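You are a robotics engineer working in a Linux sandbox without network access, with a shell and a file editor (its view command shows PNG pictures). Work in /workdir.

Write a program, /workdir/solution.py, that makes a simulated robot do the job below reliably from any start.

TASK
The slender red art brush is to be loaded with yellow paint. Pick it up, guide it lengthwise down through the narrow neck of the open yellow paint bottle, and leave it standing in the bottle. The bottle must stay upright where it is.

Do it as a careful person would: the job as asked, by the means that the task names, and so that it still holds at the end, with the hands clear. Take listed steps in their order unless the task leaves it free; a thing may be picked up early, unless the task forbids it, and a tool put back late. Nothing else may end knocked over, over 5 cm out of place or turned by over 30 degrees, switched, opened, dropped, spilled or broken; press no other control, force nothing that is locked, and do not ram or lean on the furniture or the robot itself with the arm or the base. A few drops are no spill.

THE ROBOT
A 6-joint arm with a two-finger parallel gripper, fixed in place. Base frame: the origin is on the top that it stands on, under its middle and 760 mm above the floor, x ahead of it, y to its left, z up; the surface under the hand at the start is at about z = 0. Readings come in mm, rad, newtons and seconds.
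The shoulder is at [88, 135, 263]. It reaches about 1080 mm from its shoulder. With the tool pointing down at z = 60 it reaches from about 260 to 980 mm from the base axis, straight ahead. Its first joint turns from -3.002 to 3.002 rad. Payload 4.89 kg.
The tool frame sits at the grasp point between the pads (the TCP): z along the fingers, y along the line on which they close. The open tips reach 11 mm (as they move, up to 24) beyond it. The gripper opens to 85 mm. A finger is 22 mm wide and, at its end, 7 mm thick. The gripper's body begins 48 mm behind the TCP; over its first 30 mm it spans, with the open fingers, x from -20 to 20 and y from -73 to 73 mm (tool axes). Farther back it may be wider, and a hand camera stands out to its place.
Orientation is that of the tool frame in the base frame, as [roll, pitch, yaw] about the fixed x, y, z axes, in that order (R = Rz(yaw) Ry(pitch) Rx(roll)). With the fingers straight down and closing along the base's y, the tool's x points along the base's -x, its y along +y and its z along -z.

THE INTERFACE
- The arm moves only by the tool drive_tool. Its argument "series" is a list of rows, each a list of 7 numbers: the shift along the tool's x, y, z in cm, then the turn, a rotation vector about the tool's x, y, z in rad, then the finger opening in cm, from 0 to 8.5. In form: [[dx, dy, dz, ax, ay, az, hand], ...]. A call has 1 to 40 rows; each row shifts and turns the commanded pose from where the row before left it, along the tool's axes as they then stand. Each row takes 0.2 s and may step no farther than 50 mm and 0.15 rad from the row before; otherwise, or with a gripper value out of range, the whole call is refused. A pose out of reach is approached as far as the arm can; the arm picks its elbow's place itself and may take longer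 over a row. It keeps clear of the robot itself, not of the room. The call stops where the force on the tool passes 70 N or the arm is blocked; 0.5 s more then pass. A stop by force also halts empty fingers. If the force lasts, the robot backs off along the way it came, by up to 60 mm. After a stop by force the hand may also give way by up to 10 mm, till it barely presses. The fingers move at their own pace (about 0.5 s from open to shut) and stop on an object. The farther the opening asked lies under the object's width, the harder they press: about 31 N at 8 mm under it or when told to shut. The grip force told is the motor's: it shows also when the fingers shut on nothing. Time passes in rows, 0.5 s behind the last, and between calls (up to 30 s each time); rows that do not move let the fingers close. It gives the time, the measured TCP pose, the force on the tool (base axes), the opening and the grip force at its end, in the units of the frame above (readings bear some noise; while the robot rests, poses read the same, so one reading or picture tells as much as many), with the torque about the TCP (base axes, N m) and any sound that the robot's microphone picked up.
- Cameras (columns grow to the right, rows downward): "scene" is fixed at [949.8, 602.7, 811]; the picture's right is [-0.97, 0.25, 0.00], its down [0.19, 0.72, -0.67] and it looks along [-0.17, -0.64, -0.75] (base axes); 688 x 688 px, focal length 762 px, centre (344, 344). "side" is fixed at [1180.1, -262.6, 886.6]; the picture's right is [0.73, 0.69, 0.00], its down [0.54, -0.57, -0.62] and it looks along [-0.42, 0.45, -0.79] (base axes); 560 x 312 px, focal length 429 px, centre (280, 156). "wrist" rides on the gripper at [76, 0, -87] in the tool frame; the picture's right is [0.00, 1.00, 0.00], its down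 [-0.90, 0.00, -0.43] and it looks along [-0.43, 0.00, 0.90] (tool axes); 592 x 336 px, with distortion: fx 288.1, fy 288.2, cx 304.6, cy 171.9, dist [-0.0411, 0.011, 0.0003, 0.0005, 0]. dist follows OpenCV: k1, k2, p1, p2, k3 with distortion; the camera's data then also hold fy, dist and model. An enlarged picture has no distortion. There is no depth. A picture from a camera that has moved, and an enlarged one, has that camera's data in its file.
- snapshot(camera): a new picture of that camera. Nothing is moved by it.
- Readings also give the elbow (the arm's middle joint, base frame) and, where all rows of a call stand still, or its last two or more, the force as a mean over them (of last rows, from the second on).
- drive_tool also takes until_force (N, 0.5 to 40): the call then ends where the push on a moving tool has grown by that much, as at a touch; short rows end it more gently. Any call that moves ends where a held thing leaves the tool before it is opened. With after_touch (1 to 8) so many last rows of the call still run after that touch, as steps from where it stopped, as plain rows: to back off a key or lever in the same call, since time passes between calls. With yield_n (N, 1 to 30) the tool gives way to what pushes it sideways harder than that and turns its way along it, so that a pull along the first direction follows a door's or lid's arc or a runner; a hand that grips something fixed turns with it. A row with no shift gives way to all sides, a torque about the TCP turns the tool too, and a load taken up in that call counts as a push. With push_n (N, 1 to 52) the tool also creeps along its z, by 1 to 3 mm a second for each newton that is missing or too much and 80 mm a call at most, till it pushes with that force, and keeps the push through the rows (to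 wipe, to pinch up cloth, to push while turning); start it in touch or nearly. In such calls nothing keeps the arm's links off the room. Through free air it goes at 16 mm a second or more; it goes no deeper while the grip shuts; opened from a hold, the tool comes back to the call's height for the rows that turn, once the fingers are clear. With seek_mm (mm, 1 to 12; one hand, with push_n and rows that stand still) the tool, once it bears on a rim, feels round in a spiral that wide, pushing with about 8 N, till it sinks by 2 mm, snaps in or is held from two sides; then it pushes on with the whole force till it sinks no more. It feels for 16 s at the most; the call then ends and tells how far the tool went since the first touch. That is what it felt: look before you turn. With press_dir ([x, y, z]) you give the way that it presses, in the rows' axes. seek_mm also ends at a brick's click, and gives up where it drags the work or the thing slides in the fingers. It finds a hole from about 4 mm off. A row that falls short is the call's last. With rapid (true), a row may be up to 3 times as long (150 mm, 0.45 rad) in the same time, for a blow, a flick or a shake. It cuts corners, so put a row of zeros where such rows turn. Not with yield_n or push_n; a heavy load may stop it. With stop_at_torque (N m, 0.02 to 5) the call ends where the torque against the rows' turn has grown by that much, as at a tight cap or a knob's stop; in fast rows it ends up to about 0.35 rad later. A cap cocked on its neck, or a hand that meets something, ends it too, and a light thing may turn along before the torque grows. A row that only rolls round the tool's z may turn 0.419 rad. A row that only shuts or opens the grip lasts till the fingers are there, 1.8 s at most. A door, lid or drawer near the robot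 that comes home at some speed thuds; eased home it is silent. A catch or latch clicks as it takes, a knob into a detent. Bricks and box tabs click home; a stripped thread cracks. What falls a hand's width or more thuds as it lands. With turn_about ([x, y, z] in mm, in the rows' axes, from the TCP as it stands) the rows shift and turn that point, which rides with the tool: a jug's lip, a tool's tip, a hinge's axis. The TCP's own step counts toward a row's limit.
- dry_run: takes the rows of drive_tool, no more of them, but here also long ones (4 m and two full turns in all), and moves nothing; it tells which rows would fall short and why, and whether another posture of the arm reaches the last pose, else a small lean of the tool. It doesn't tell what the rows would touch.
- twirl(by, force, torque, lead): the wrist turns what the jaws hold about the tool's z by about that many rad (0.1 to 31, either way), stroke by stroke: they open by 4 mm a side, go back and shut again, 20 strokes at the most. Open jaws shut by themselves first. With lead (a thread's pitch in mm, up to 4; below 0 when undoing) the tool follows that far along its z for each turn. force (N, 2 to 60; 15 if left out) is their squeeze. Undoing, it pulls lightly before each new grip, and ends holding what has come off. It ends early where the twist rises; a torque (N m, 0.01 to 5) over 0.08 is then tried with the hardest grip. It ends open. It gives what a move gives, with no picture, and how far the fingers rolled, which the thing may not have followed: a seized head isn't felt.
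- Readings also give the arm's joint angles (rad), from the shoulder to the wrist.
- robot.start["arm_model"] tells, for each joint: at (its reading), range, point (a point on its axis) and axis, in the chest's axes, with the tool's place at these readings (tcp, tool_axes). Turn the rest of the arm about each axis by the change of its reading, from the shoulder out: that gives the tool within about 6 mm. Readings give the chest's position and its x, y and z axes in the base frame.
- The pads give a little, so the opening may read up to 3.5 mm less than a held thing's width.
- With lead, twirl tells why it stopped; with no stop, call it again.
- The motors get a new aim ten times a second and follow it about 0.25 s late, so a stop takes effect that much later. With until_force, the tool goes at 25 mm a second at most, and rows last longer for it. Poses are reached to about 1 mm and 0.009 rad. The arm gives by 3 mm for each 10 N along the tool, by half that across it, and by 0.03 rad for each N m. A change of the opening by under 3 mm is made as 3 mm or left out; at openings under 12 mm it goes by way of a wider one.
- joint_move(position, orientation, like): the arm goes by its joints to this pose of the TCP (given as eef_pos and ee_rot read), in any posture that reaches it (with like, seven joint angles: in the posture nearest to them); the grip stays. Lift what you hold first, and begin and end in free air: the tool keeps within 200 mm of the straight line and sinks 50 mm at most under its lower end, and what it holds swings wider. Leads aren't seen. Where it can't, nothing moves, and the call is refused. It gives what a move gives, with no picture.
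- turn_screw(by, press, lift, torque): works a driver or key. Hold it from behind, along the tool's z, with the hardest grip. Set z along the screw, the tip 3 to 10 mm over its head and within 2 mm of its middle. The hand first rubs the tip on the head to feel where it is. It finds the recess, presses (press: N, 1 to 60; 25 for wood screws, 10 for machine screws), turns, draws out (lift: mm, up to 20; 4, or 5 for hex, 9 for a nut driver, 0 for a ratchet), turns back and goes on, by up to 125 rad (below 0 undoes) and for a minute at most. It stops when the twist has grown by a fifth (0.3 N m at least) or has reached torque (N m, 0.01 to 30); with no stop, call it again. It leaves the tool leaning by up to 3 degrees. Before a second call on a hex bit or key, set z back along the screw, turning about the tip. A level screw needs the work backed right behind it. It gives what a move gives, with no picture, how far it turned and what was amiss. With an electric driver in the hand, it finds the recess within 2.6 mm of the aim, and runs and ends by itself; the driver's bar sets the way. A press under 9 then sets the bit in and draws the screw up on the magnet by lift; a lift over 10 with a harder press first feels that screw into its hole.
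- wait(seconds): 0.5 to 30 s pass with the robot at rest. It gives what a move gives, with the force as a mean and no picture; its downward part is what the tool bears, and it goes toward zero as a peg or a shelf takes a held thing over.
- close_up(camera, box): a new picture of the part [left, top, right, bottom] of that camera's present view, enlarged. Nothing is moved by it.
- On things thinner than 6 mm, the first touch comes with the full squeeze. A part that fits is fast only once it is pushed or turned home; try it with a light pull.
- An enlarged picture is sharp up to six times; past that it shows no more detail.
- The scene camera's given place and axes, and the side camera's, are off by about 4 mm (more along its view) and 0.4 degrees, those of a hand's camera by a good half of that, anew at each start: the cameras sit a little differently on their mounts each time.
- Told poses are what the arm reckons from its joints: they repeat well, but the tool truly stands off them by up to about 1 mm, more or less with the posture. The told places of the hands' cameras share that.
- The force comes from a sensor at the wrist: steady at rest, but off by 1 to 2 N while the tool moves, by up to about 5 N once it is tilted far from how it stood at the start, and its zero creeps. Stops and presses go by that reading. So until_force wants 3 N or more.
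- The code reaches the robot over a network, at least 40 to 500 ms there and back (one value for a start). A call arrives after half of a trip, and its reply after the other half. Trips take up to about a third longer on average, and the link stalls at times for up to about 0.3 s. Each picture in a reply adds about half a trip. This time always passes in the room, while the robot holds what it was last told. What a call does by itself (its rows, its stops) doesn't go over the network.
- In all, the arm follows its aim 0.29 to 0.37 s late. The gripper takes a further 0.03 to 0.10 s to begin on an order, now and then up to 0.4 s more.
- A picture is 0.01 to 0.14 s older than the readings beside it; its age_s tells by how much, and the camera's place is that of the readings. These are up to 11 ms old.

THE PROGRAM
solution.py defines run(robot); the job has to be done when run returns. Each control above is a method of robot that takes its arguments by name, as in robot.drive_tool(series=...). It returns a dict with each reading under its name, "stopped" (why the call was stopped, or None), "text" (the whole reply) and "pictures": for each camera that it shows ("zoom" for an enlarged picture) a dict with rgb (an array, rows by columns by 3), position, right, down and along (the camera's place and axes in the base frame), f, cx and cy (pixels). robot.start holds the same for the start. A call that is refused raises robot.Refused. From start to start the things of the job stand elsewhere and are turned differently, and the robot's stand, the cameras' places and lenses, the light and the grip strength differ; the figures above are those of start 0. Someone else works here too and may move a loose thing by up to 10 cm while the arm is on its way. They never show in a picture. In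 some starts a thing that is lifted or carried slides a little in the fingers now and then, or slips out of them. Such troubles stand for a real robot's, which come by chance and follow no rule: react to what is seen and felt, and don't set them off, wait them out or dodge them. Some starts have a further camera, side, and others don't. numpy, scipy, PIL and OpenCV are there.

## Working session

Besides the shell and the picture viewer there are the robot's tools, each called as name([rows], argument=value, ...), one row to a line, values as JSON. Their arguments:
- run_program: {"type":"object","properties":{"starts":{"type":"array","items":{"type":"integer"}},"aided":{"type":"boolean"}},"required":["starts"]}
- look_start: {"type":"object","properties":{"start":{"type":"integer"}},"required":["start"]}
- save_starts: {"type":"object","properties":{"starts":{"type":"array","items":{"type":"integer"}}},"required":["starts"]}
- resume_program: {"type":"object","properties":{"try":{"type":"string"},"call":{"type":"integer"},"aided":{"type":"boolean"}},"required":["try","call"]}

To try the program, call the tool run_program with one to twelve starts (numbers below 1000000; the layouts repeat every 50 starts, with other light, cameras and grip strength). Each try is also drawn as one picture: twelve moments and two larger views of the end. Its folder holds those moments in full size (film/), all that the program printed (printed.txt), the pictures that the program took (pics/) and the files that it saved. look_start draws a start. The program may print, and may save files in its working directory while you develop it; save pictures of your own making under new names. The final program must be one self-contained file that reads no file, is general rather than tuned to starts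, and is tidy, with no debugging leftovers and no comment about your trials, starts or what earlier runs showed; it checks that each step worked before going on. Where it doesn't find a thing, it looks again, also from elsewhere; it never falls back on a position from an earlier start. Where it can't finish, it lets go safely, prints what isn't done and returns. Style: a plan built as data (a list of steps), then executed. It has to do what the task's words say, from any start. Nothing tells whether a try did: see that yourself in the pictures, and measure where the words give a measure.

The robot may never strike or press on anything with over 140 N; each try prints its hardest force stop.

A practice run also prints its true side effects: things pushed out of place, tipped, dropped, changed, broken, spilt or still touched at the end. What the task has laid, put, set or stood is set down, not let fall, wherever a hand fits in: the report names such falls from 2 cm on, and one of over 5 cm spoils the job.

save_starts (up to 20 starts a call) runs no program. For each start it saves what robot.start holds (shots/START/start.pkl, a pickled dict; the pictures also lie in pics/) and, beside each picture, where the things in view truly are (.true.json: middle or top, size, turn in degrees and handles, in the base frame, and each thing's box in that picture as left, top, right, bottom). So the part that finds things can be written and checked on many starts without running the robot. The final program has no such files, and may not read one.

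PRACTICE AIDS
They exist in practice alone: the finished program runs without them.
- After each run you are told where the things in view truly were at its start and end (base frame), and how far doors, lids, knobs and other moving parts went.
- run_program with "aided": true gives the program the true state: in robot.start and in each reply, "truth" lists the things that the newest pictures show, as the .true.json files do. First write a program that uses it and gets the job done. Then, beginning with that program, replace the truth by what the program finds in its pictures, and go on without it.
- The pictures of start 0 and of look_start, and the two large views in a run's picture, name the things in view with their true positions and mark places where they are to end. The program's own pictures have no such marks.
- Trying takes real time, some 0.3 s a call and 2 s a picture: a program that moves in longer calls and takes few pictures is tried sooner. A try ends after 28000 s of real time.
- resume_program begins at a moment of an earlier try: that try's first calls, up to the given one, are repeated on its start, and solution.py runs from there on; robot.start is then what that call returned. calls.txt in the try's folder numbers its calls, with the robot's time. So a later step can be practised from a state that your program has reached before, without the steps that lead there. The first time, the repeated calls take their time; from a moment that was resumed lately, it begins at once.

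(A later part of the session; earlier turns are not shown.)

```bash
cd /workdir && cat src/g_job.py
```

```text
# ---------------------------------------------------------------- the robot

class Hand:
    """Moves the tool and takes pictures."""

    def __init__(self, robot):
        self.robot = robot
        self.reading = robot.start
        self.opening = min(robot.start["grip_width"], 85.0)
        self.first_views = {name: View(name, p) for name, p in robot.start["pictures"].items()}
        self.fixed = [name for name in ("scene", "side") if name in self.first_views]
        self.mount = (self.first_views["wrist"].eye - self.pose[0]) @ self.pose[1]

    @property
    def pose(self):
        return (np.array(self.reading["eef_pos"], float),
                Rotation.from_euler("xyz", self.reading["ee_rot"]).as_matrix())

    @property
    def width(self):
        return self.reading["grip_width"]

    def follow(self, positions, axes, step=35.0, **options):
        """Go through poses in rows of at most step mm; tells why it stopped, or None."""
        positions, axes = np.r_[[self.pose[0]], positions], Rotation.from_matrix(np.r_[[self.pose[1]], axes])
        turns = (axes[:-1].inv() * axes[1:]).as_rotvec()
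        effort = np.maximum(length(np.diff(positions, axis=0)) / step, length(turns) / 0.12)
        marks = np.r_[0, np.cumsum(effort + 1e-6)]
        shares = np.interp(np.linspace(0, marks[-1], int(marks[-1]) + 2)[1:], marks, range(len(marks)))
        index = np.minimum(shares.astype(int), len(turns) - 1)
        part = (shares - index)[:, None]
        targets = positions[index] + part * (positions[index + 1] - positions[index])
        facings = (axes[index] * Rotation.from_rotvec(part * turns[index])).as_matrix()
        for first in range(0, len(targets), 40):
            (here, facing), rows = self.pose, []
            for target, new_facing in zip(targets[first:first + 40], facings[first:first + 40]):
                turn = Rotation.from_matrix(facing.T @ new_facing).as_rotvec()
                rows.append([*map(float, (target - here) @ facing / 10), *map(float, turn), self.opening / 10])
                here, facing = target, new_facing
            self.reading = self.robot.drive_tool(series=rows, **options)
            if self.reading["stopped"]:
                return self.reading["stopped"]
        return None

    def line(self, pose, step=25.0, **options):
        return self.follow([pose[0]], [pose[1]], step, **options)

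    def shift(self, offset, step=25.0, **options):
        return self.line((self.pose[0] + offset, self.pose[1]), step, **options)

    def set_opening(self, opening):
        self.opening = float(opening)
        self.reading = self.robot.drive_tool(series=[[0, 0, 0, 0, 0, 0, self.opening / 10]] * 2)

    def snapshot(self, camera):
        return View(camera, self.robot.snapshot(camera=camera)["pictures"][camera])

    def close_up(self, whole, points, margin):
        """An enlarged new picture of what whole shows within margin mm of points, or None."""
        pixels, inside = whole.project(points)
        if not np.any(inside):
            return None
        pad = margin * whole.focal[0] / length(np.mean(points, 0) - whole.eye)
        box = np.clip([pixels.min(0) - pad, pixels.max(0) + pad], 0, whole.size)
        reply = self.robot.close_up(camera=whole.camera, box=[int(c) for c in box.ravel()])
        return View(whole.camera, reply["pictures"]["zoom"])


# ---------------------------------------------------------------- the job

WORK_MIDDLE = np.array([700.0, 0.0, 0.0])
SEARCH_PLACES = [(800, 0), (500, 50), (1050, 50), (750, 300), (750, -300), (450, 350), (450, -300)]


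HELD, LYING, PROPPED, FALLEN_IN, STANDING = "held", "lying", "propped", "fallen in", "standing"


class Job:
    def __init__(self, robot):
        self.hand = Hand(robot)
        self.arm = Arm(robot.start)
        self.planner = Planner(self.arm)
        self.table = Table()
        self.last_looks = []
        self.mouth = None
        self.mouth_by_camera = {}
        self.mouth_sights = []
        self.brush = None
        self.grip = None
        self.held = None
        self.pinch_point = None
        self.side = None
        self.tried_sides = []
        self.dipping = False
        self.seated = False

    @property
    def state(self):
        """How the brush is, as far as is known."""
        if self.held is not None:
            return HELD
        if self.brush is None or not is_raised(self.brush):
            return LYING
        at_shoulder = self.brush.butt + 100 * self.brush.along
        if self.brush.along[2] > -0.9 or length((at_shoulder - self.mouth)[:2]) > 20:
            return PROPPED
        return STANDING if self.seated else FALLEN_IN

    # ------------------------------------------------ helpers

    def angles(self):
        return self.arm.joints(*self.hand.pose)[0]

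    def eyes(self):
        """Places of the fixed cameras that have the mouth in their picture, with their worth."""
        views = [self.hand.first_views[name] for name in self.hand.fixed]
        return [(view.eye, 1.0 if view.camera == "scene" else 0.8) for view in views
                if view.project(self.mouth + np.outer([0, HOVER + 110], UP))[1].all()]

    def set_mouth(self, mouth):
        self.mouth = self.planner.mouth = mouth

    def set_brush(self, brush):
        self.brush, self.held = brush, None
        self.planner.raised_brush = brush if is_raised(brush) else None

    def note_hold(self, held):
        self.held, self.tried_sides, self.seated = held, [], False
        self.pinch_point = held.butt + self.grip.station * held.along

    def note_parting(self):
        """Expect the brush right under the place where it was held."""
        brush = in_base(self.held, *self.hand.pose)
        fall = min(brush.butt[2], self.tip()[2]) - BRUSH_REST_HEIGHT
        self.set_brush(Brush(brush.butt - fall * UP, brush.along))

    def check_hold(self):
        if self.held is not None and self.hand.width < 1.8:
            self.note_parting()
            raise StepFailed("the brush has slipped out of the fingers")

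    def check_move(self, stopped):
        self.check_hold()
        if stopped:
            raise StepFailed(f"a move was cut short ({stopped})")

    def rise(self):
        lift = self.planner.lift(self.hand.pose, self.hand.width, self.held)
        self.check_move(self.hand.shift(lift, 12.0))

    def travel(self, pose):
        """Go to a pose by a clear way; a hand that is hemmed in first rises out from among the things."""
        for _ in range(4):
            way = self.planner.way(self.hand.pose, pose, self.hand.width, self.held)
            if way is not None:
                return self.check_move(self.hand.follow(*way, step=40.0 if self.held is None else 28.0))
            if self.hand.pose[0][2] < 350:
                self.rise()
        raise StepFailed("there is no clear way for the arm")

    def look_at(self, target, distance, across=None):
        """Two hand camera pictures of a place from a new viewpoint; those from above add to the map."""
        pose = self.planner.looking_pose(target, distance, across, self.hand.mount, self.angles(),
                                         self.last_looks)
        if pose is None:
            return None
        self.hand.opening = 85.0
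        self.travel(pose)
        first = self.hand.snapshot("wrist")
        self.check_move(self.hand.shift(STEREO_STEP * pose[1][:, 1]))
        second = self.hand.snapshot("wrist")
        if across is None:
            self.table.add(Relief(first, second, beside_fingers(second, self.hand.pose)))
            if self.mouth is not None:
                self.table.settle(self.mouth)
                self.planner.table = self.table
        self.last_looks = self.last_looks[-3:] + [second]
        return first, second

    def sight_brush(self, guess):
        """Look at where the brush is expected; tells whether it was seen well, lying or raised."""
        for _ in range(3):
            if is_raised(guess):
                target = guess.butt + (50 if guess.along[2] < -0.6 else 100) * guess.along
                views = self.look_at(target, 330.0, guess.along)
            else:
                target = guess.butt + BRUSH_LENGTH / 2 * guess.along
                views = self.look_at(target, 330.0)
            if views is None:
                return False
            seen = triangulate_brush(*views, target)
            if seen is None or not is_raised(seen):
                trace = find_lying_brush(views[1], target, 240.0)
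                if trace is None or not is_whole(trace):
                    return False
                self.set_brush(trace.brush)
                return True
            self.set_brush(seen)
            if is_raised(guess) and length(seen.butt - guess.butt) < 45:
                return True
            guess = seen
        return False

    def search_views(self):
        """New pictures of the table: by the fixed cameras, then by the hand from place to place."""
        for camera in self.hand.fixed:
            yield self.hand.snapshot(camera)
        for x, y in SEARCH_PLACES:
            views = self.look_at(np.array([x, y, 0.0]), 480.0)
            if views is not None:
                yield views[1]
                yield self.hand.snapshot(self.hand.fixed[0])

    def mouth_in(self, whole, guess, half):
        zoom = self.hand.close_up(whole, [guess], half + 18)
        return None if zoom is None else fit_mouth(zoom, guess, half)

    def bottle_in(self, view, middle, half):
        guess, match = spot_bottle(view, middle, half)
        return self.mouth_in(view, guess, 30.0) if match > 0.45 else None

    def watch_bottle(self):
        """Look at the mouth with each fixed camera that has it in sight; fails if it has moved."""
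        sights = []
        for camera in self.hand.fixed:
            whole, before = self.hand.first_views[camera], self.mouth_by_camera.get(camera)
            if self.planner.hidden(self.hand.pose, self.hand.width, whole.eye, [self.mouth]):
                continue
            seen = self.mouth_in(whole, self.mouth if before is None else before, 22.0)
            if seen is None:
                seen = self.bottle_in(self.hand.snapshot(camera), self.mouth, 160.0)
            if seen is None:
                continue
            moved = length(seen - self.mouth) > 25 if before is None else length(seen - before) > 3
            if moved:
                self.set_mouth(seen if before is None else self.mouth + seen - before)
                self.mouth_by_camera, self.mouth_sights = {camera: seen}, []
                raise StepFailed("the bottle has been moved")
            self.mouth_by_camera[camera] = seen
            sights.append(Sight(camera, whole.eye, seen, None))
        return sights

    def recheck_brush(self):
        """Correct the brush's place by a hand camera picture; fails if it lies elsewhere."""
        view, old = self.hand.snapshot("wrist"), self.brush
        trace = trace_handle(view, view.redness(), old.butt + HANDLE_LENGTH / 2 * old.along, old.along, UP)
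        if trace is None or trace.match < HANDLE_MATCH:
            raise StepFailed("the brush no longer lies where it was seen")

        # Lengthwise, go by the end of the handle that lies ahead of the hand, if that is in the picture.
        butt, along = trace.brush
        ahead, station = (-along, 0.0) if self.grip.flip else (along, HANDLE_LENGTH)
        end = butt + trace.seen[0 if self.grip.flip else 1] * along + ahead
        if trace.ferrule is not None and not self.grip.flip:
            end = trace.ferrule
        elif not view.project(end + 8 * ahead)[1]:
            end = end + max(dot(old.butt + station * old.along - end, ahead), 0) * ahead
        new = Brush(end - station * along, along)
        shift = new.butt - old.butt + self.grip.station * (new.along - old.along)
        if length(shift) > 12 or dot(new.along, old.along) < np.cos(6 * DEG):
            raise StepFailed("the brush has been moved")
        self.brush = new

    def touch_table(self, pose):
        """Come down gently from just above a pose in which the fingers stand on the table."""
        touched = self.hand.line((pose[0] - 3 * UP, pose[1]), 1.0, until_force=3.0)
        if touched and self.hand.pose[0][2] > pose[0][2] + 3.5:
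            return False
        clearance = 1.6 if self.table.to_paper(pose[:1]) < PAPER_MARGIN else 0.4
        self.hand.shift((clearance if touched else pose[0][2] - self.hand.pose[0][2]) * UP)
        return True

    def over_grasp(self, height):
        position, axes = grasp_pose(self.brush, self.grip)
        return position + height * UP, axes

    def straddle(self, grip):
        """Come down on the brush, looking again on the way; tells whether the fingers reach the table."""
        self.grip, self.hand.opening = grip, grip.opening
        self.travel(self.over_grasp(APPROACH))
        self.watch_bottle()
        self.recheck_brush()
        self.check_move(self.hand.line(self.over_grasp(45), 15.0))
        self.recheck_brush()
        if self.hand.line(self.over_grasp(4), 5.0, until_force=5.0):
            return False
        self.recheck_brush()
        return self.touch_table(self.over_grasp(0))

    def shut(self):
        """Shut the fingers; tells whether they have the handle between them."""
        self.hand.set_opening(0)
        return 2.0 < self.hand.width < np.interp(self.grip.station, *HANDLE_WIDTHS) + 3

    def missed(self):
        self.planner.poor_spots.append(self.brush.butt + self.grip.station * self.brush.along)
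        self.hand.set_opening(self.grip.opening)
        return StepFailed("the fingers did not get the brush between them")

    def take(self, grip):
        """Pinch the lying brush and lift it."""
        if not (self.straddle(grip) and self.shut()):
            raise self.missed()
        self.note_hold(held_by(grip))
        self.rise()

    def drag(self, grip, pull):
        """Wedge a brush that lies too far out to be lifted between the fingertips, and pull it nearer."""
        if not self.straddle(grip):
            raise self.missed()
        self.hand.shift(1.5 * UP)
        self.hand.set_opening(24)
        free = self.hand.reading["ft_force"][2]
        while self.hand.opening > 10 and self.hand.reading["ft_force"][2] < free + 1.2:
            self.hand.set_opening(self.hand.opening - 3)
        self.hand.shift(pull, 4.0, until_force=10.0)
        self.hand.set_opening(30)
        self.hand.shift(70 * UP, 15.0)

    def pluck(self):
        """Take hold of a raised brush from the side."""
        choice = self.planner.plucking_grip(self.brush)
        if choice is None:
            raise StepFailed("the raised brush cannot be reached")
        self.grip, roll = choice
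        (position, axes), side = plucking_pose(self.brush, self.grip, roll)
        before = position + PLUCK_APPROACH * side, axes
        self.hand.opening = self.grip.opening
        self.travel(before)
        if self.hand.line((position, axes), 5.0, until_force=4.0) or not self.shut():
            self.hand.set_opening(self.grip.opening)
            self.hand.line(before, 10.0)
            raise StepFailed("the fingers did not get the raised brush between them")
        self.note_hold(in_tool(self.brush, position, axes))

    def lay_down(self):
        """Lay the held brush on a free part of the table and lift the hand off it."""
        place = self.planner.resting_place(self.grip, balance_point(in_base(self.held, *self.hand.pose)))
        if place is None:
            raise StepFailed("there is no free place for the brush")
        position, axes = grasp_pose(place, self.grip._replace(skew=0.0))
        self.travel((position + 45 * UP, axes))
        self.check_move(self.hand.line((position + 5 * UP, axes), 12.0))
        self.touch_table((position, axes))
        self.set_brush(place)
        self.hand.set_opening(24)
        self.hand.shift(70 * UP, 15.0)

    def measure_aim(self):
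        """Fit the held brush and the mouth to new pictures; tells whether a fixed camera saw both."""
        pose = self.hand.pose
        expected = in_base(self.held, *pose)
        fixed_sights = self.watch_bottle()
        views = [self.hand.close_up(self.hand.first_views[sight.camera], brush_points(expected, 3), 35)
                 for sight in fixed_sights]
        lines, ferrules = [], []
        for view in filter(None, views + [self.hand.snapshot("wrist")]):
            trace = find_upheld_brush(view, expected)
            if trace is not None and trace.match > HANDLE_MATCH:
                butt, along = trace.brush
                lines += [Sight(view.camera, view.eye, butt + s * along, pose) for s in trace.seen]
                if trace.ferrule is not None:
                    ferrules.append(Sight(view.camera, view.eye, trace.ferrule, pose))
        if not any(sight.camera == "wrist" for sight in lines):
            raise StepFailed("the hand camera does not see the brush between the fingers")
        held, mouth, misfit = fit_aim(self.held, self.pinch_point, self.mouth_sights + fixed_sights,
                                      lines, ferrules)
        if misfit > 4.5:
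            raise StepFailed("the cameras disagree about the brush and the mouth")
        self.held = held
        self.set_mouth(mouth)
        return len(lines) > 2

    def tip(self):
        brush = in_base(self.held, *self.hand.pose)
        return brush.butt + BRUSH_LENGTH * brush.along

    def over_mouth(self, height):
        """The pose that hangs the brush on the bottle's axis with its tip at a height."""
        return hanging_pose(self.held, self.side[0], self.mouth * [1, 1, 0] + height * UP)

    def off_axis(self):
        """How far the brush's line passes from the middle of the mouth."""
        brush = in_base(self.held, *self.hand.pose)
        return length(np.cross(self.mouth - brush.butt, brush.along))

    def back_off(self):
        """After a failure: draw a held brush out of the bottle, or take the empty hand back."""
        height = self.hand.pose[0][2]
        if self.held is not None:
            if self.dipping:
                self.hand.shift((RIM_HEIGHT + HOVER - self.tip()[2]) * UP, 10.0)
        elif self.dipping:
            self.hand.set_opening(44)
            self.hand.shift(withdrawal(self.hand.pose[1]), 15.0)
        elif height < APPROACH:
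            self.hand.shift((APPROACH - height + 20) * UP, 15.0)
        self.dipping = False

    def put_down(self):
        """Free the hand: lay the brush down, if need be just where it is."""
        try:
            self.lay_down()
        except StepFailed:
            if self.held is not None:
                lowest = min(self.tip()[2], self.hand.pose[0][2] - FINGER_DROP)
                self.hand.shift((5 - lowest) * UP, 5.0, until_force=4.0)
                self.note_parting()
                self.hand.set_opening(44)
                self.hand.shift(100 * UP)

    # ------------------------------------------------ steps

    def find_bottle(self):
        for view in self.search_views():
            mouth = self.bottle_in(view, WORK_MIDDLE, 620.0)
            if mouth is not None:
                self.set_mouth(mouth)
                self.mouth_by_camera = {} if view.camera == "wrist" else {view.camera: mouth}
                return
        raise StepFailed("no camera sees the open yellow bottle")

    def find_brush(self):
        def guesses():
            if self.brush is not None:
                yield self.brush
            for view in self.search_views():
                trace = find_lying_brush(view, WORK_MIDDLE, 620.0)
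                if trace is not None:
                    yield trace.brush

        if not any(self.sight_brush(guess) for guess in guesses()):
            raise StepFailed("no camera sees the red brush")

    def survey(self):
        views = self.look_at(self.mouth, 400.0)
        mouth = views and self.bottle_in(views[1], self.mouth, 160.0)
        if mouth is None:
            raise StepFailed("the hand camera does not see the bottle's mouth")
        if length(mouth - self.mouth) > 25:
            self.mouth_by_camera = {}
        self.set_mouth(mouth)
        self.look_at(self.brush.butt * [1, 1, 0], 530.0)
        if self.state == LYING and self.planner.dipping_grip(self.brush, self.eyes()) is None:
            self.look_at((2 * balance_point(self.brush) + WORK_MIDDLE) / 3, 530.0)

    def lay_flat(self):
        self.pluck()
        self.check_move(self.hand.shift(pulling_clear(self.brush), 8.0, until_force=6.0))
        self.lay_down()
        self.find_brush()

    def move_brush(self):
        for grip in self.planner.shifting_grips(self.brush, LIFTING_SKEWS):
            if self.planner.resting_place(grip, balance_point(self.brush)):
                self.take(grip)
                return self.lay_down()
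        for grip in self.planner.shifting_grips(self.brush, DRAGGING_SKEWS):
            pull = self.planner.pull(self.brush, grip)
            if pull is not None:
                return self.drag(grip, pull)
        raise StepFailed("the brush cannot be reached where it lies")

    def arrange_brush(self):
        for _ in range(3):
            if self.state == LYING and not self.planner.dipping_grip(self.brush, self.eyes()):
                self.move_brush()
                self.find_brush()

    def pick_up(self):
        grip = self.planner.dipping_grip(self.brush, self.eyes())
        if grip is None:
            raise StepFailed("the end of the handle cannot be reached")
        self.take(grip)

    def bring_to_bottle(self):
        sides = self.planner.dipping_sides(self.held, self.eyes(), self.angles())
        if not sides or len(self.tried_sides) > 3:
            self.lay_down()
            raise StepFailed("the brush has to be taken afresh")
        fresh = [s for s in sides if all(np.cos(s[0] - a) < np.cos(18 * DEG) for a in self.tried_sides)]
        self.side = (fresh or sides)[0]
        self.tried_sides.append(self.side[0])
        self.travel(hanging_pose(self.held, self.side[0], sighting_tip(self.mouth, *self.side)))
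        view = self.hand.snapshot("wrist")
        seen = self.mouth_in(view, self.mouth, 25.0)
        if seen is None:
            self.watch_bottle()
            raise StepFailed("the hand camera does not see the bottle's mouth")
        self.mouth_sights = [Sight("wrist", view.eye, seen, self.hand.pose)]
        self.measure_aim()

    def aim(self):
        position, axes = self.over_mouth(RIM_HEIGHT + HOVER)
        raised = np.r_[self.hand.pose[0][:2], position[2] + 5]
        self.check_move(self.hand.follow([raised, position], [axes, axes], 20.0))
        for height in (HOVER - 4, HOVER - 8, HOVER - 10):
            if not self.measure_aim() and len(self.tried_sides) < 3:
                raise StepFailed("no fixed camera sees the brush over the mouth")
            if self.off_axis() < 3.0:
                return
            self.check_move(self.hand.line(self.over_mouth(RIM_HEIGHT + height), 10.0))
        raise StepFailed("the brush does not settle over the mouth")

    def lower(self):
        self.dipping = True
        for height in (RIM_HEIGHT + 6, RIM_HEIGHT - 35, 70.0, BOTTLE_FLOOR + 22):
            self.check_move(self.hand.line(self.over_mouth(height), 5.0, until_force=4.0))
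            if height == RIM_HEIGHT - 35:
                self.measure_aim()
            if self.off_axis() > 8:
                raise StepFailed("the brush is not in the middle of the neck")

    def retake(self):
        self.pluck()
        self.dipping = True
        self.check_move(self.hand.shift(30 * UP, 6.0))

    def touch_bottom(self):
        spare = self.hand.pose[0][2] - FINGER_DROP - RIM_HEIGHT
        touched = self.hand.shift(-min(spare, self.tip()[2] + 6) * UP, 1.5, until_force=3.0)
        self.check_hold()
        if self.tip()[2] > BOTTLE_FLOOR + (24 if touched else 12):
            raise StepFailed("the bristles do not reach the bottom")

    def release(self):
        self.note_parting()
        self.hand.set_opening(44)
        self.seated, self.dipping = True, False
        self.check_move(self.hand.shift(withdrawal(self.hand.pose[1]), 15.0))

    def confirm(self):
        if not self.sight_brush(self.brush) or self.state != STANDING:
            raise StepFailed("the brush is not seen standing in the bottle")


# A step runs when the brush is in the state named (None: in any).  After a failure the plan goes
# on at the step if_failed; a brush that has left the fingers is always looked for first.
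Step = namedtuple("Step", "name action when if_failed")

PLAN = [
    Step("find the bottle", Job.find_bottle, None, "find the bottle"),
    Step("find the brush", Job.find_brush, None, "find the brush"),
    Step("survey the table", Job.survey, None, "find the bottle"),
    Step("lay the brush flat", Job.lay_flat, PROPPED, "find the brush"),
    Step("lay the brush ready", Job.arrange_brush, LYING, "find the brush"),
    Step("pick up the brush", Job.pick_up, LYING, "find the brush"),
    Step("bring it to the bottle", Job.bring_to_bottle, HELD, "bring it to the bottle"),
    Step("aim at the mouth", Job.aim, HELD, "bring it to the bottle"),
    Step("lower it through the neck", Job.lower, HELD, "bring it to the bottle"),
    Step("take hold of it again", Job.retake, FALLEN_IN, "find the brush"),
    Step("set it on the bottom", Job.touch_bottom, HELD, "bring it to the bottle"),
    Step("let go", Job.release, HELD, "check that it stands"),
    Step("check that it stands", Job.confirm, None, "find the bottle"),
]
MOST_FAILURES = 20


def run(robot):
    job = Job(robot)
    names = [step.name for step in PLAN]
    index = failures = 0
    while index < len(PLAN):
        step = PLAN[index]
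        try:
            if step.when in (None, job.state):
                step.action(job)
            index += 1
        except (StepFailed, robot.Refused) as problem:
            print(f"{step.name}: {problem}")
            failures += 1
            job.back_off()
            index = names.index(step.if_failed)
            if job.state == HELD and (PLAN[index].when != HELD or failures > MOST_FAILURES):
                job.put_down()
            if job.state != HELD and PLAN[index].when == HELD:
                index = names.index("find the brush")
            if failures > MOST_FAILURES:
                print("Not done: the brush has not been seen standing in the bottle; stopped at:", step.name)
                return
    print("The brush stands in the yellow paint bottle.")
```

```bash
cd /workdir && cat src/c_arm.py src/d_table.py src/f_aim.py
```

```text
# ---------------------------------------------------------------- the arm

def tool_axes(azimuth, lean):
    """Tool axes with level jaws: x (the camera's side) toward azimuth, z leaning that way."""
    azimuth, lean = np.broadcast_arrays(azimuth, lean)
    h, c, s = heading(azimuth), np.cos(lean)[..., None], np.sin(lean)[..., None]
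    x, z = c * h + s * UP, s * h - c * UP
    return np.stack([x, np.cross(z, x), z], -1)


def hand_balls(opening):
    """Balls (x, y, z, radius) in the tool frame that cover the hand; the fingers come first."""
    y = opening / 2
    side = [(-5, y + 4, 18, 7), (5, y + 4, 18, 7), (0, y + 6, 2, 12), (0, y + 8, -16, 15),
            (0, 14 + 0.8 * y, -34, 20), (0, 32 + 0.45 * y, -50, 20), (0, 48 + 0.15 * y, -68, 18)]
    both = [(x, s * y, z, r) for x, y, z, r in side for s in (-1, 1)]
    body = [(0, 0, -75, 36), (0, 0, -110, 43), (0, 0, -150, 44), (0, 0, -195, 44), (0, 0, -255, 46),
            (-46, 0, -92, 28), (55, 0, -115, 16), (82, 0, -96, 27)]
    return np.array(both + body, float)


FINGER_BALLS = 8


class Arm:
    """Kinematics of the arm in the posture in which it starts: elbow up, wrist down."""

    def __init__(self, start):
        model = start["arm_model"]
        chest = np.array(start["chest position"], float)
        base, shoulder, _, elbow, wrist1, wrist2, wrist3 = np.array(model["point"], float)
        side = np.array(model["axis"][1], float)

        def span(a, b):
            return length(b - a - dot(b - a, side) * side)

        self.pivot = base + chest
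        self.upper, self.fore = span(shoulder, elbow), span(elbow, wrist1)
        self.sideways = [dot(p - base, side) for p in (shoulder, wrist1, wrist2)]
        self.link = abs(dot(wrist3 - wrist2, np.array(model["axis"][5], float)))
        self.tool = dot(np.array(model["tcp"], float) - wrist2, np.array(model["axis"][6], float))
        self.limits = np.delete(np.array(model["range"], float), 2, 0)

    def joints(self, position, axes):
        """Joint angles for poses, and the room (mm) left to the nearest bound of the reach."""
        x, z = axes[..., 0], axes[..., 2]
        wrist = position - self.tool * z - self.pivot
        radius = length(wrist[..., :2])
        pan = azimuth_of(wrist) - np.arcsin(np.minimum(self.sideways[2] / radius, 1))
        out, left = heading(pan), heading(pan + np.pi / 2)
        swivel = np.arccos(np.clip(dot(z, left), -1, 1))
        pitch = np.arctan2(-dot(z, out), -z[..., 2])
        link = np.cos(pitch)[..., None] * out - np.sin(pitch)[..., None] * UP
        ahead, above = dot(wrist - self.link * link, out), (wrist - self.link * link)[..., 2]
        far = np.hypot(ahead, above)
        cosine = (far ** 2 - self.upper ** 2 - self.fore ** 2) / (2 * self.upper * self.fore)
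        bend = np.arccos(np.clip(cosine, -1, 1))
        lift = np.arctan2(ahead, above) - np.arctan2(self.fore * np.sin(bend),
                                                     self.upper + self.fore * np.cos(bend))
        roll = np.arctan2(dot(x, np.cross(link, z)), -dot(x, link))
        angles = np.stack([pan, lift, bend, lift + bend - pitch, swivel, roll], -1)
        slack = np.minimum(angles - self.limits[:, 0], self.limits[:, 1] - angles)
        room = np.min([self.upper + self.fore - far, radius - self.sideways[2] - 40,
                       400 * slack.min(-1) - 10, 200 * (np.sin(swivel) - 0.3)], 0)
        return angles, room

    def skeleton(self, angles):
        """Tool position, tool axes and the points where the links meet."""
        pan, lift, bend, tilt, swivel, roll = (a[..., None] for a in np.moveaxis(angles, -1, 0))
        out, left = heading(pan[..., 0]), heading(pan[..., 0] + np.pi / 2)

        def ray(from_up):
            return np.sin(from_up) * out + np.cos(from_up) * UP

        elbow = self.pivot + self.upper * ray(lift)
        fore_end = elbow + self.fore * ray(lift + bend)
        link = ray(lift + bend - tilt + np.pi / 2)
        z = np.sin(swivel) * ray(lift + bend - tilt + np.pi) + np.cos(swivel) * left
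        x = np.sin(roll) * np.cross(link, z) - np.cos(roll) * link
        upper_side, fore_side, wrist_side = (d * left for d in self.sideways)
        wrist = fore_end + wrist_side + self.link * link
        points = dict(shoulder=self.pivot + upper_side, upper_end=elbow + upper_side,
                      elbow=elbow + fore_side, fore_end=fore_end + fore_side,
                      wrist2=fore_end + wrist_side, wrist=wrist, left=left, link=link)
        return wrist + self.tool * z, np.stack([x, np.cross(z, x), z], -1), points

    def balls(self, angles, opening):
        """Centres and radii of balls round the hand and the links, and how many are the hand's."""
        position, axes, at = self.skeleton(angles)
        hand = hand_balls(opening)
        centres = [position[..., None, :] + np.einsum("...ij,kj->...ki", axes, hand[:, :3])]
        radii = [hand[:, 3]]
        links = [(at["wrist"] + 25 * at["link"], at["wrist2"] - 25 * at["link"], 4, 48),
                 (at["wrist2"], at["fore_end"] - 25 * at["left"], 5, 50),
                 (at["fore_end"], at["elbow"], 8, 50),
                 (at["upper_end"], at["shoulder"], 7, 66)]
        for a, b, count, radius in links:
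            centres.append(np.moveaxis(np.linspace(a, b, count), 0, -2))
            radii.append(np.full(count, radius))
        return np.concatenate(centres, -2), np.concatenate(radii), len(hand)


# ---------------------------------------------------------------- the table and what stands on it

STEREO_STEP = 40.0


def beside_fingers(view, pose):
    """1 where a hand camera picture is not covered by the open fingers, else 0."""
    mask = np.ones(view.rgb.shape[:2], np.uint8)
    outline = [(38, 15), (54, 15), (85, -70), (38, -70)]
    for side in (-1, 1):
        corners = [(x, side * y, z) for x in (-13, 13) for y, z in outline]
        pixels = view.project(pose[0] + np.array(corners) @ pose[1].T)[0]
        cv2.fillConvexPoly(mask, cv2.convexHull(pixels.astype(np.int32)), 0)
    return mask.astype(np.float32)


class Relief:
    """Heights of what two hand camera pictures, taken a level step apart, both show."""

    PIXEL = 1.5
    HALF = np.array([660.0, 420.0])

    def __init__(self, first, second, mask):
        self.eye = first.eye
        self.middle = first.eye - first.axes[2] * first.eye[2] / first.axes[2, 2]
        step = (second.eye - first.eye) * [1, 1, 0]
        self.frame = np.array([unit(step), np.cross(UP, unit(step))])
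        ground = plane_grid(self.middle, *self.frame, *self.HALF, self.PIXEL)
        parallax, known = self.match(first, second, mask, ground)
        distance, nearest = ndimage.distance_transform_edt(~known, return_indices=True)
        parallax = parallax[tuple(nearest)]
        heights = self.eye[2] * parallax / np.maximum(length(step) + parallax, 1)

        # Thin things are told by their colour: the brush is left out, a pencil is a low thing.
        red = first.sample(first.redness(), ground)[0] > 0.3
        red &= ~ndimage.binary_dilation(ndimage.binary_opening(red, iterations=6), iterations=20)
        raised = (heights > 11) & ~ndimage.binary_dilation(red, iterations=4)
        raised = ndimage.binary_dilation(ndimage.binary_opening(raised, iterations=7), iterations=8, mask=raised)
        yellow = ndimage.binary_dilation(first.sample(first.yellowness(), ground)[0] > 0.6, iterations=2)
        filled = ndimage.maximum_filter(ndimage.minimum_filter(heights * raised, 4), 31)
        heights = np.select([raised, yellow], [filled, 8.0], np.minimum(heights, 0))
        self.heights = np.where(ndimage.binary_erosion(distance < 16, iterations=14), heights, np.nan)
        light = first.sample(first.rgb.mean(-1), ground)[0]
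        self.pale = 1.0 * (light > 2 * np.percentile(light[known], 15))

    def match(self, first, second, mask, ground):
        """The parallax (mm) of the two pictures laid out on the table, and where it is known."""
        images, shown = [], []
        for seed, view in enumerate((first, second)):
            inside = view.sample(mask, ground)[0] > 0.9
            image = np.dstack([view.sample(channel, ground)[0] for channel in view.channels()])
            filler = np.random.default_rng(seed).integers(90, 110, image.shape)
            images.append(np.where(inside[..., None], image, filler).astype(np.uint8))
            shown.append(ndimage.binary_erosion(inside, iterations=4))
        matcher = cv2.StereoSGBM_create(minDisparity=-22, numDisparities=64, blockSize=5, P1=600, P2=3600,
                                        disp12MaxDiff=1, uniquenessRatio=5, speckleWindowSize=80,
                                        speckleRange=2, preFilterCap=31, mode=cv2.STEREO_SGBM_MODE_HH)
        shift = matcher.compute(*images) / 16
        rows, columns = np.indices(shift.shape)
        partner = np.clip(columns - np.round(shift).astype(int), 0, shift.shape[1] - 1)
        return shift * self.PIXEL, (shift > -22) & shown[0] & shown[1][rows, partner]

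    def behind(self, layer, points):
        """The value of a layer at what was seen in line with each point; nan where that is not known."""
        sight = points - self.eye
        ground = self.eye + sight * (self.eye[2] / np.maximum(-sight[..., 2:], 1))
        pixel = ((ground - self.middle) @ self.frame.T + self.HALF) / self.PIXEL
        return ndimage.map_coordinates(layer, np.moveaxis(pixel[..., ::-1], -1, 0), order=0, cval=np.nan)


class Table:
    """The table's outline and the free room over it; unseen room counts as taken up to cup height."""

    CELL = 8.0
    ORIGIN = np.array([100.0, -600.0, 4.0])
    SHAPE = (170, 165, 22)
    UNSEEN_HEIGHT = 105.0

    def __init__(self):
        self.points = self.ORIGIN + self.CELL * np.stack(np.indices(self.SHAPE), -1)
        self.free = np.zeros(self.SHAPE, bool)
        self.suspect = self.points[..., 2] < self.UNSEEN_HEIGHT
        self.top_votes = np.zeros(self.SHAPE[:2])
        self.paper_votes = np.zeros(self.SHAPE[:2])
        self.inland = self.off_paper = self.gap = None

    def add(self, relief):
        seen = relief.behind(relief.heights, self.points)
        self.free |= self.points[..., 2] > seen
        self.suspect |= np.abs(self.points[..., 2] - seen) < self.CELL
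        self.top_votes += 1.0 * (np.abs(seen[..., 0]) < 40) - 1.5 * (seen[..., 0] < -200)
        pale = relief.behind(relief.pale, self.points[:, :, 0])
        self.paper_votes += np.where(np.abs(seen[..., 0] + 15) < 25, 2 * pale - 1, 0)

    def settle(self, mouth):
        """Work out the distances to the table's edge, to loose paper and to things but the bottle."""
        top = ndimage.binary_opening(self.top_votes > 0, iterations=2)
        top = ndimage.binary_fill_holes(ndimage.binary_closing(top, iterations=4))
        self.inland = ndimage.distance_transform_edt(top) * self.CELL
        paper = ndimage.binary_opening(ndimage.binary_closing(self.paper_votes > 0), iterations=4)
        paper[0, 0] = True
        self.off_paper = ndimage.distance_transform_edt(~paper) * self.CELL
        taken = self.suspect & ~self.free & (length((self.points - mouth)[..., :2]) > 48)
        parts, _ = ndimage.label(taken)
        taken &= np.isin(parts, parts[:, :, 0]) & (np.bincount(parts.ravel())[parts] > 13)
        self.gap = ndimage.distance_transform_edt(~taken) * self.CELL - self.CELL / 2

    def cells(self, points):
        return np.moveaxis((points - self.ORIGIN) / self.CELL, -1, 0)

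    def to_edge(self, points):
        return ndimage.map_coordinates(self.inland, self.cells(points)[:2], order=1)

    def to_paper(self, points):
        return ndimage.map_coordinates(self.off_paper, self.cells(points)[:2], order=1)

    def to_things(self, points):
        gap = ndimage.map_coordinates(self.gap, self.cells(points), order=1, mode="nearest")
        return np.hypot(np.maximum(gap, 0), np.maximum(points[..., 2] - self.points[0, 0, -1, 2], 0))


def to_bottle(points, mouth):
    """Distance of points from the bottle under mouth."""
    radius, height = length((points - mouth)[..., :2]), points[..., 2]
    body = np.hypot(np.maximum(radius - 26, 0), np.maximum(height - 128, 0))
    neck = np.hypot(np.maximum(radius - 16, 0), np.maximum(height - RIM_HEIGHT, 0))
    return np.minimum(body, neck)

# ---------------------------------------------------------------- aiming

Sight = namedtuple("Sight", "camera eye point pose")


def fit_aim(expected, pinch, mouth_sights, line_sights, ferrule_sights):
    """The held brush (tool frame), the mouth and the worst misfit in units of its spread.

    Each camera's mounting error is fitted as well, so that it drops out of the offset between
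    brush and mouth.  The brush is known to run through the point pinch between the pads.
    """
    cameras = sorted({s.camera for s in mouth_sights + line_sights})
    frame = np.array([expected.along, EY, np.cross(expected.along, EY)])
    station = dot(pinch - expected.butt, expected.along)
    spreads = [15.0, 0.5, 2.0, 2 * DEG, 10 * DEG, 40.0, 40.0, 1.0]
    for camera in cameras:
        spreads += [2.0] * 3 + [0.25 * DEG] * 3 if camera == "wrist" else [4.5] * 3 + [0.45 * DEG] * 3

    def unpack(scaled):
        x = scaled * spreads
        along = unit(np.r_[1, x[3:5]] @ frame)
        butt = pinch + x[1:3] @ frame[1:] + (x[0] - station) * along
        return Brush(butt, along), mouth_sights[-1].point + x[5:8], dict(zip(cameras, x[8:].reshape(-1, 2, 3)))

    def misfits(scaled):
        held, mouth, errors = unpack(scaled)

        def ray(sight):
            shift, turn = errors[sight.camera] @ sight.pose[1].T if sight.camera == "wrist" else errors[sight.camera]
            way = unit(sight.point - sight.eye)
            return sight.eye + shift, unit(way + np.cross(turn, way))

        out = [scaled]
        for sight in mouth_sights:
            eye, way = ray(sight)
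            out.append(np.cross(mouth - eye, way) / 0.6)
        for sight in line_sights:
            (eye, way), brush = ray(sight), in_base(held, *sight.pose)
            out.append([dot(brush.butt - eye, unit(np.cross(way, brush.along))) / 0.5])
        for sight in ferrule_sights:
            (eye, way), brush = ray(sight), in_base(held, *sight.pose)
            lengthwise = unit(brush.along - dot(brush.along, way) * way)
            out.append([dot(brush.butt + HANDLE_LENGTH * brush.along - eye, lengthwise) / 2.0])
        return np.concatenate(out)

    fit = optimize.least_squares(misfits, np.zeros(len(spreads)))
    held, mouth, _ = unpack(fit.x)
    return held, mouth, np.abs(fit.fun[5:]).max()
```

```bash
cd /workdir && cat src/e_plan.py
```

```text
# ---------------------------------------------------------------- choosing poses and ways

Grip = namedtuple("Grip", "station skew flip lean opening")
APPROACH = 110.0
HOVER = 24.0
PLUCK_DEPTH = 7.0
PLUCK_APPROACH = 70.0
POOR_SPOT_COST = 10.0
PAPER_MARGIN = 55.0
LIFTING_SKEWS = np.arange(-28, 29, 7) * DEG
DRAGGING_SKEWS = np.array([-63, -56, -49, -42, -35, 35, 42, 49, 56, 63]) * DEG


def brush_points(brush, count=16):
    stations = np.linspace(0, BRUSH_LENGTH, count)[:, None]
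    return brush.butt[..., None, :] + stations * brush.along[..., None, :]


def balance_point(brush):
    return brush.butt + BALANCE_STATION * brush.along


def is_raised(brush):
    return max(brush.butt[2], brush.butt[2] + HANDLE_LENGTH * brush.along[2]) > 22


def to_brush(points, brush):
    station = np.clip(dot(points - brush.butt, brush.along), 0, BRUSH_LENGTH)
    return length(points - brush.butt - station[..., None] * brush.along)


def in_base(held, position, axes):
    """A brush given in the tool frame, as it is in the base frame."""
    return Brush(position + axes @ held.butt, axes @ held.along)


def in_tool(brush, position, axes):
    return Brush((brush.butt - position) @ axes, brush.along @ axes)


def grasp_pose(brush, grip):
    """The pose in which the fingers stand on the table on both sides of the brush."""
    azimuth = azimuth_of(brush.along) + grip.skew + grip.flip
    axes = tool_axes(azimuth, grip.lean)
    corner = -PAD_HALF_WIDTH * np.clip(grip.lean / (30 * DEG), -1, 1)
    ahead = corner * np.cos(grip.lean) + TIP_REACH * np.sin(grip.lean)
    height = TIP_REACH * np.cos(grip.lean) + PAD_HALF_WIDTH * np.abs(np.sin(grip.lean))
    place = (brush.butt + np.asarray(grip.station)[..., None] * brush.along) * [1, 1, 0]
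    return place - ahead[..., None] * heading(azimuth) + height[..., None] * UP, axes


def swung(brush, grip, share=1.0):
    """The brush as it lies when the closing fingers have turned it into line with them."""
    station = np.asarray(grip.station)[..., None]
    along = heading(azimuth_of(brush.along) + share * grip.skew)
    return Brush(brush.butt + station * (brush.along - along), along)


def held_by(grip):
    """Where a grip is expected to hold the brush, in the tool frame."""
    lying = Brush(BRUSH_REST_HEIGHT * UP, EX)
    return in_tool(lying, *grasp_pose(lying, grip._replace(skew=0.0)))


def plucking_pose(brush, grip, roll):
    """The pose in which a grip takes a raised brush, and the side it comes from, rolled about the brush."""
    level = unit(np.cross(UP + 1e-3 * EX, brush.along))
    side = np.cos(roll)[..., None] * np.cross(brush.along, level) + np.sin(roll)[..., None] * level
    frame = np.stack([np.broadcast_to(brush.along, side.shape), np.cross(side, brush.along), side], -1)
    position, axes = grasp_pose(Brush(0 * UP, EX), grip)
    position = position - (BRUSH_REST_HEIGHT + PLUCK_DEPTH) * UP
    return (brush.butt + np.einsum("...ij,...j->...i", frame, position), frame @ axes), side


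def pulling_clear(brush):
    """The shift that takes a raised brush off or out of what props it."""
    steep = abs(brush.along[2]) > 0.6
    return 8 * UP + (130 * np.sign(brush.along[2]) * brush.along if steep else 50 * UP)


def hanging_pose(held, azimuth, tip):
    """The pose that hangs the brush upright with its tip at a point, the hand toward azimuth."""
    axes = tool_axes(azimuth, np.arctan2(held.along[2], held.along[0]) - np.pi / 2)
    axes = Rotation.from_rotvec(np.cross(axes @ held.along, -UP)).as_matrix() @ axes
    return tip - axes @ (held.butt + BRUSH_LENGTH * held.along), axes


def sighting_tip(mouth, azimuth, side):
    """Where the brush hangs beside the bottle while the hand camera looks at the mouth."""
    return mouth + 85 * heading(azimuth) + 40 * side * heading(azimuth + np.pi / 2) - 25 * UP


def withdrawal(axes):
    """The shift that takes the open hand off the standing brush."""
    return 40 * UP - 90 * heading(azimuth_of(axes[..., 2]))


def straight(start, goal, count):
    """Poses along a straight line, without the first."""
    share = np.linspace(0, 1, count + 1)[1:, None]
    turn = Rotation.from_matrix(goal[1] @ start[1].T).as_rotvec()
    return start[0] + share * (goal[0] - start[0]), Rotation.from_rotvec(share * turn).as_matrix() @ start[1]


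def dislike(distance, scale):
    return np.exp(-np.clip(distance, -3 * scale, 30 * scale) / scale)


class Planner:
    """Chooses poses that are within reach and clear of the table, the things and the arm."""

    def __init__(self, arm):
        self.arm = arm
        self.table = None
        self.mouth = None
        self.raised_brush = None
        self.poor_spots = []

    def to_obstacles(self, points):
        if self.table is None:
            return points[..., 2] - RIM_HEIGHT - 20
        return np.minimum(self.table.to_things(points), to_bottle(points, self.mouth) - 6)

    def judge(self, position, axes, opening, held=None):
        """The room left in the reach and the smallest gap to anything, for each pose."""
        angles, room = self.arm.joints(position, axes)
        centres, radii, hand = self.arm.balls(angles, opening)
        gaps = [self.to_obstacles(centres) - radii,
                (centres[..., 2] - radii - 6)[..., FINGER_BALLS:],
                length(centres - [0, 0, 100])[..., :hand] - radii[:hand] - 230]
        near_links = length(centres[..., :hand - 5, None, :] - centres[..., None, -13:, :])
        gaps.append((near_links - radii[:hand - 5, None] - radii[-13:]).min(-1) - 10)
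        if held is not None:
            gaps.append(self.to_obstacles(brush_points(in_base(held, position, axes))) - 5)
        elif self.raised_brush is not None:
            gaps.append(to_brush(centres, self.raised_brush) - radii)
        return room, np.concatenate(gaps, -1).min(-1)

    def worst(self, poses, opening, held=None):
        return np.min([self.judge(*pose, opening, held) for pose in poses], 0)

    def grip_cost(self, brush, grips):
        """How awkward it is to come down on the brush with each grip; inf where it cannot be done."""
        position, axes = grasp_pose(brush, grips)
        room, gap = self.worst([(position + h * UP, axes) for h in (0, 30, 70, APPROACH)],
                               np.max(grips.opening))
        at_rest = np.minimum(self.to_obstacles(brush_points(brush)), 8)
        for share in (0.3, 0.65, 1.0):
            swing = self.to_obstacles(brush_points(swung(brush, grips, share)))
            gap = np.where((swing < at_rest - 1).any(-1), -1, gap)
        pinch = brush.butt + np.asarray(grips.station)[..., None] * brush.along
        cost = 2 * dislike(room, 15) + 2 * dislike(gap, 10) + (grips.skew / (20 * DEG)) ** 2
        for spot in self.poor_spots:
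            cost += POOR_SPOT_COST * (length(pinch - spot) < 15)
        return np.where((room > 3) & (gap > 0), cost, np.inf)

    def dipping_grip(self, brush, eyes):
        """A grip at the end of the handle with which the brush can be dipped, or None."""
        skew, lean = combinations(np.array([0, -7, 7, -14, 14]) * DEG, np.array([40, 45, 35, 30]) * DEG)
        cost = self.grip_cost(brush, Grip(DIP_STATION, skew, 0.0, lean, 24.0))
        cost += ((lean - 40 * DEG) / (15 * DEG)) ** 2
        for i in np.argsort(cost)[:np.sum(cost < POOR_SPOT_COST)]:
            grip = Grip(DIP_STATION, skew[i], 0.0, lean[i], 24.0)
            if self.dipping_sides(held_by(grip), eyes):
                return grip
        return None

    def shifting_grips(self, brush, skews):
        """Grips for moving the brush to another place on the table, the best first."""
        station, skew, flip, lean = combinations(np.arange(13.0, 196.0, 14.0), skews, [0, np.pi],
                                                 np.arange(-24, 57, 8) * DEG)
        opening = np.round(20 + 24 * np.abs(np.tan(skew)))
        handle_in_view = np.where(flip == 0, HANDLE_LENGTH - station, station) > 40
        cost = np.full(len(station), np.inf)
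        for width in np.unique(opening):
            at = (opening == width) & handle_in_view
            cost[at] = self.grip_cost(brush, Grip(station[at], skew[at], flip[at], lean[at], width))
        cost += ((station - BALANCE_STATION) / 60) ** 2 + (lean / (45 * DEG)) ** 2 + (lean < -20 * DEG)
        return [Grip(station[i], skew[i], flip[i], lean[i], opening[i])
                for i in np.argsort(cost)[:min(np.isfinite(cost).sum(), 6)]]

    def plucking_grip(self, brush):
        """A grip and a roll with which a raised brush can be taken and drawn clear, or None."""
        station, lean, roll = combinations(np.arange(13.0, 160.0, 9.0), np.array([0, 20, 40, 52]) * DEG,
                                           np.arange(-180, 180, 10) * DEG)
        (position, axes), side = plucking_pose(brush, Grip(station, 0.0, 0.0, lean, 0.0), roll)
        shifts = (0 * side, 25 * side, PLUCK_APPROACH * side, pulling_clear(brush))
        best, best_cost = None, np.inf
        for opening in (44.0, 26.0):
            room, gap = self.worst([(position + shift, axes) for shift in shifts], opening)
            tips = position + TIP_REACH * axes[..., 2]
            lowest = tips[:, 2] - np.abs(axes[:, 2, :2]) @ [PAD_HALF_WIDTH, opening / 2 + 7]
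            cost = 2 * dislike(room, 15) + 4 * dislike(gap, 8) + np.abs(station - 40) / 100
            cost += np.abs(lean - 40 * DEG) + np.abs(axes[:, 2, 1])
            cost[(room < 5) | (gap < 0) | (lowest < 1)] = np.inf
            i = np.argmin(cost)
            if cost[i] < best_cost:
                best, best_cost = (Grip(station[i], 0.0, 0.0, lean[i], opening), roll[i]), cost[i]
        return best

    def lift(self, pose, opening, held):
        """A short shift upward: straight, or away from what is near."""
        aside = np.r_[[0 * UP], 25 * heading(np.arange(0, 360, 45) * DEG)]
        axes = np.broadcast_to(pose[1], (len(aside), 3, 3))
        room, gap = self.worst([(pose[0] + share * aside + h * UP, axes)
                                for share, h in ((0.5, 22), (1, 45), (1, 90))], opening, held)
        return aside[np.argmin(dislike(room, 3) + dislike(gap, 8) + length(aside) / 200)] + 45 * UP

    def pull(self, brush, grip):
        """A clear shift along the table that drags a wedged brush toward the robot, or None."""
        position, axes = grasp_pose(brush, grip)
        turn, far = combinations(np.arange(-60, 61, 20) * DEG, [35.0, 70.0])
        pulls = far[:, None] * heading(azimuth_of(-position) + turn)
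        axes = np.broadcast_to(axes, (len(pulls), 3, 3))
        room, gap = self.worst([(position + share * pulls, axes) for share in (0.3, 0.65, 1.0)], grip.opening)
        for share, swing in product((0.3, 0.65, 1.0), (0.0, 0.4, 0.8)):
            points = brush_points(swung(brush, grip, swing)) + share * pulls[:, None]
            gap = np.minimum(gap, self.to_obstacles(points).min(-1) - 5)
        cost = 3 * dislike(gap, 12) + length(position + pulls) / 50
        cost += 4 * dislike(self.table.to_edge(balance_point(brush) + pulls), 25)
        cost[(room < 3) | (gap < 0)] = np.inf
        return pulls[np.argmin(cost)] if np.isfinite(cost).any() else None

    def resting_place(self, grip, near):
        """A free place where a grip can lay the brush and a dipping grip can take it, or None."""
        x, y, azimuth = combinations(np.arange(400.0, 1000.0, 25.0), np.arange(-400.0, 401.0, 25.0),
                                     np.arange(-180, 180, 15) * DEG)
        along = heading(azimuth)
        middle = np.stack([x, y, np.full(len(x), BRUSH_REST_HEIGHT)], -1)
        points = brush_points(Brush(middle - BRUSH_LENGTH / 2 * along, along), 10)
        space = np.minimum(self.to_obstacles(points), self.table.to_edge(points) - 25).min(-1)
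        fit = space > 12
        places = Brush(points[fit, 0], along[fit])
        if not fit.any():
            return None
        cost = 3 * dislike(space[fit], 25) + length(middle[fit] - near) / 300
        cost += 4 * dislike(self.table.to_paper(points[fit]).min(-1) - PAPER_MARGIN, 20).clip(0, 2)
        for taking in (grip._replace(skew=0.0, opening=24.0), Grip(DIP_STATION, 0.0, 0.0, 40 * DEG, 24.0)):
            position, axes = grasp_pose(places, taking)
            room, gap = self.worst([(position + h * UP, axes) for h in (0, APPROACH)], 24.0)
            cost += np.where((room > 10) & (gap > 5), 2 * dislike(room, 30) + 2 * dislike(gap, 20), np.inf)
        best = np.argmin(cost)
        return Brush(places.butt[best], places.along[best]) if np.isfinite(cost[best]) else None

    def hidden(self, pose, opening, eye, points):
        """Whether the robot in each pose comes between an eye and any of some points."""
        centres, radii, _ = self.arm.balls(self.arm.joints(*pose)[0], opening)
        sight = (np.asarray(points) - eye)[..., None, :, :]
        centres = (centres - eye)[..., :, None, :]
        share = np.clip(dot(centres, sight) / dot(sight, sight), 0, 1)
        return (length(centres - share[..., None] * sight) < radii[:, None] + 4).any((-1, -2))

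    def dipping_sides(self, held, eyes, angles=None):
        """Sides (azimuth, hand) from which the brush can be dipped under a fixed camera's eye."""
        azimuth, side = combinations(np.arange(-180, 180, 5) * DEG, [-1, 1])
        bottom = self.mouth * [1, 1, 0] + (BOTTLE_FLOOR + 6) * UP
        hover = hanging_pose(held, azimuth, self.mouth + HOVER * UP)
        beside = sighting_tip(self.mouth, azimuth, side[:, None])
        sighting = hanging_pose(held, azimuth, beside)
        deep = hanging_pose(held, azimuth, bottom + 25 * UP)
        room, gap = np.minimum(self.worst([hover, deep, (deep[0] + withdrawal(deep[1]), deep[1])], 6.0),
                               self.judge(*sighting, 6.0, held))
        room = np.minimum(room, self.arm.joints(*hanging_pose(held, azimuth, bottom))[1])
        watched = self.mouth + np.array([0, HOVER + 60, HOVER + 120])[:, None] * UP
        view = np.zeros(len(azimuth))
        for eye, worth in eyes:
            crossing = np.abs(np.sin(azimuth - azimuth_of(eye - self.mouth)))
            clear = ~self.hidden(hover, 6.0, eye, watched) & ~self.hidden(sighting, 6.0, eye, watched[:1])
            view = np.maximum(view, worth * crossing * clear)
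        cost = 4 * (1 - view) ** 2 + 2 * dislike(room, 15) + dislike(gap, 15)
        cost += 1.5 * dislike(self.table.to_edge(beside), 70)
        if angles is not None:
            cost += 0.1 * np.abs(self.arm.joints(*hover)[0] - angles).sum(-1)
        cost[(room < 4) | (gap < 0)] = np.inf
        return [(azimuth[i], side[i]) for i in np.argsort(cost)[:np.isfinite(cost).sum()]]

    def looking_pose(self, target, wanted, across, mount, angles, avoid):
        """The first of two poses that look at target from about wanted mm, unlike the views in avoid.

        They look from above, or square to the direction across if that is given.
        """
        azimuth, lean, distance = combinations(np.arange(-180, 180, 15) * DEG,
                                               np.arange(-45, 31, 15) * DEG, np.arange(330.0, 540.0, 50.0))
        axes = tool_axes(azimuth, lean)
        sight, jaws = axes @ [-np.sin(13 * DEG), 0, np.cos(13 * DEG)], axes[..., 1]
        eye = target - (distance - target[2] / 2)[:, None] * sight - STEREO_STEP / 2 * jaws
        position = eye - axes @ mount
        room, gap = self.worst([(position, axes), (position + STEREO_STEP * jaws, axes)], 85.0)
        cost = 4 * (1 + sight[:, 2]) if across is None else 4 * (sight @ across) ** 2 + 3 * (jaws @ across) ** 2
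        cost += np.abs(distance - wanted) / 250 + dislike(room, 15) + dislike(gap, 15)
        cost += 0.1 * np.abs(self.arm.joints(position, axes)[0] - angles).sum(-1)
        for view in avoid:
            cost += 3 * dislike(length(eye - view.eye) + 200 * length(np.cross(jaws, view.axes[0])), 100)
        cost[(room < 8) | (gap < 5) | (position[:, 2] < RIM_HEIGHT + 70)] = np.inf
        best = np.argmin(cost)
        return (position[best], axes[best]) if np.isfinite(cost[best]) else None

    def way(self, start, goal, opening, held):
        """Poses from start to goal: up, across by the joints and down; None if nothing is clear."""
        ends = self.worst([start, goal], opening, held)
        best, best_cost = None, np.inf
        for height, pull in product((70, 130, 200, 270, 340, 410), (0, 40, 110)):
            corners = []
            for position, axes in (start, goal):
                raised = position + max(height - position[2], 0) * UP
                if self.arm.joints(raised, axes)[1] < 15:
                    raised = raised - pull * unit(position * [1, 1, 0])
                corners.append((raised, axes))
            first, last = (self.arm.joints(*corner)[0] for corner in corners)
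            across = self.arm.skeleton(np.linspace(first, last, 41)[1:])[:2]
            legs = [straight(start, corners[0], 12), across, straight(corners[1], goal, 12)]
            position, axes = (np.concatenate(part) for part in zip(*legs))
            room, gap = self.judge(position, axes, opening, held)
            steps = length(np.diff(position, axis=0, prepend=[start[0]])) + 1
            cost = steps @ (1 + 30 * dislike(gap, 15))
            if held is not None:
                points = brush_points(in_base(held, position, axes), 3)
                if points[12:-12, :, 2].min() < 25:
                    continue
                cost += 3 * steps @ dislike(self.table.to_edge(points[:, 1]), 40)
            if room.min() > min(ends[0], 3) - 1 and gap.min() > min(ends[1], 0) - 2 and cost < best_cost:
                best, best_cost = (position, axes), cost
        return best
```

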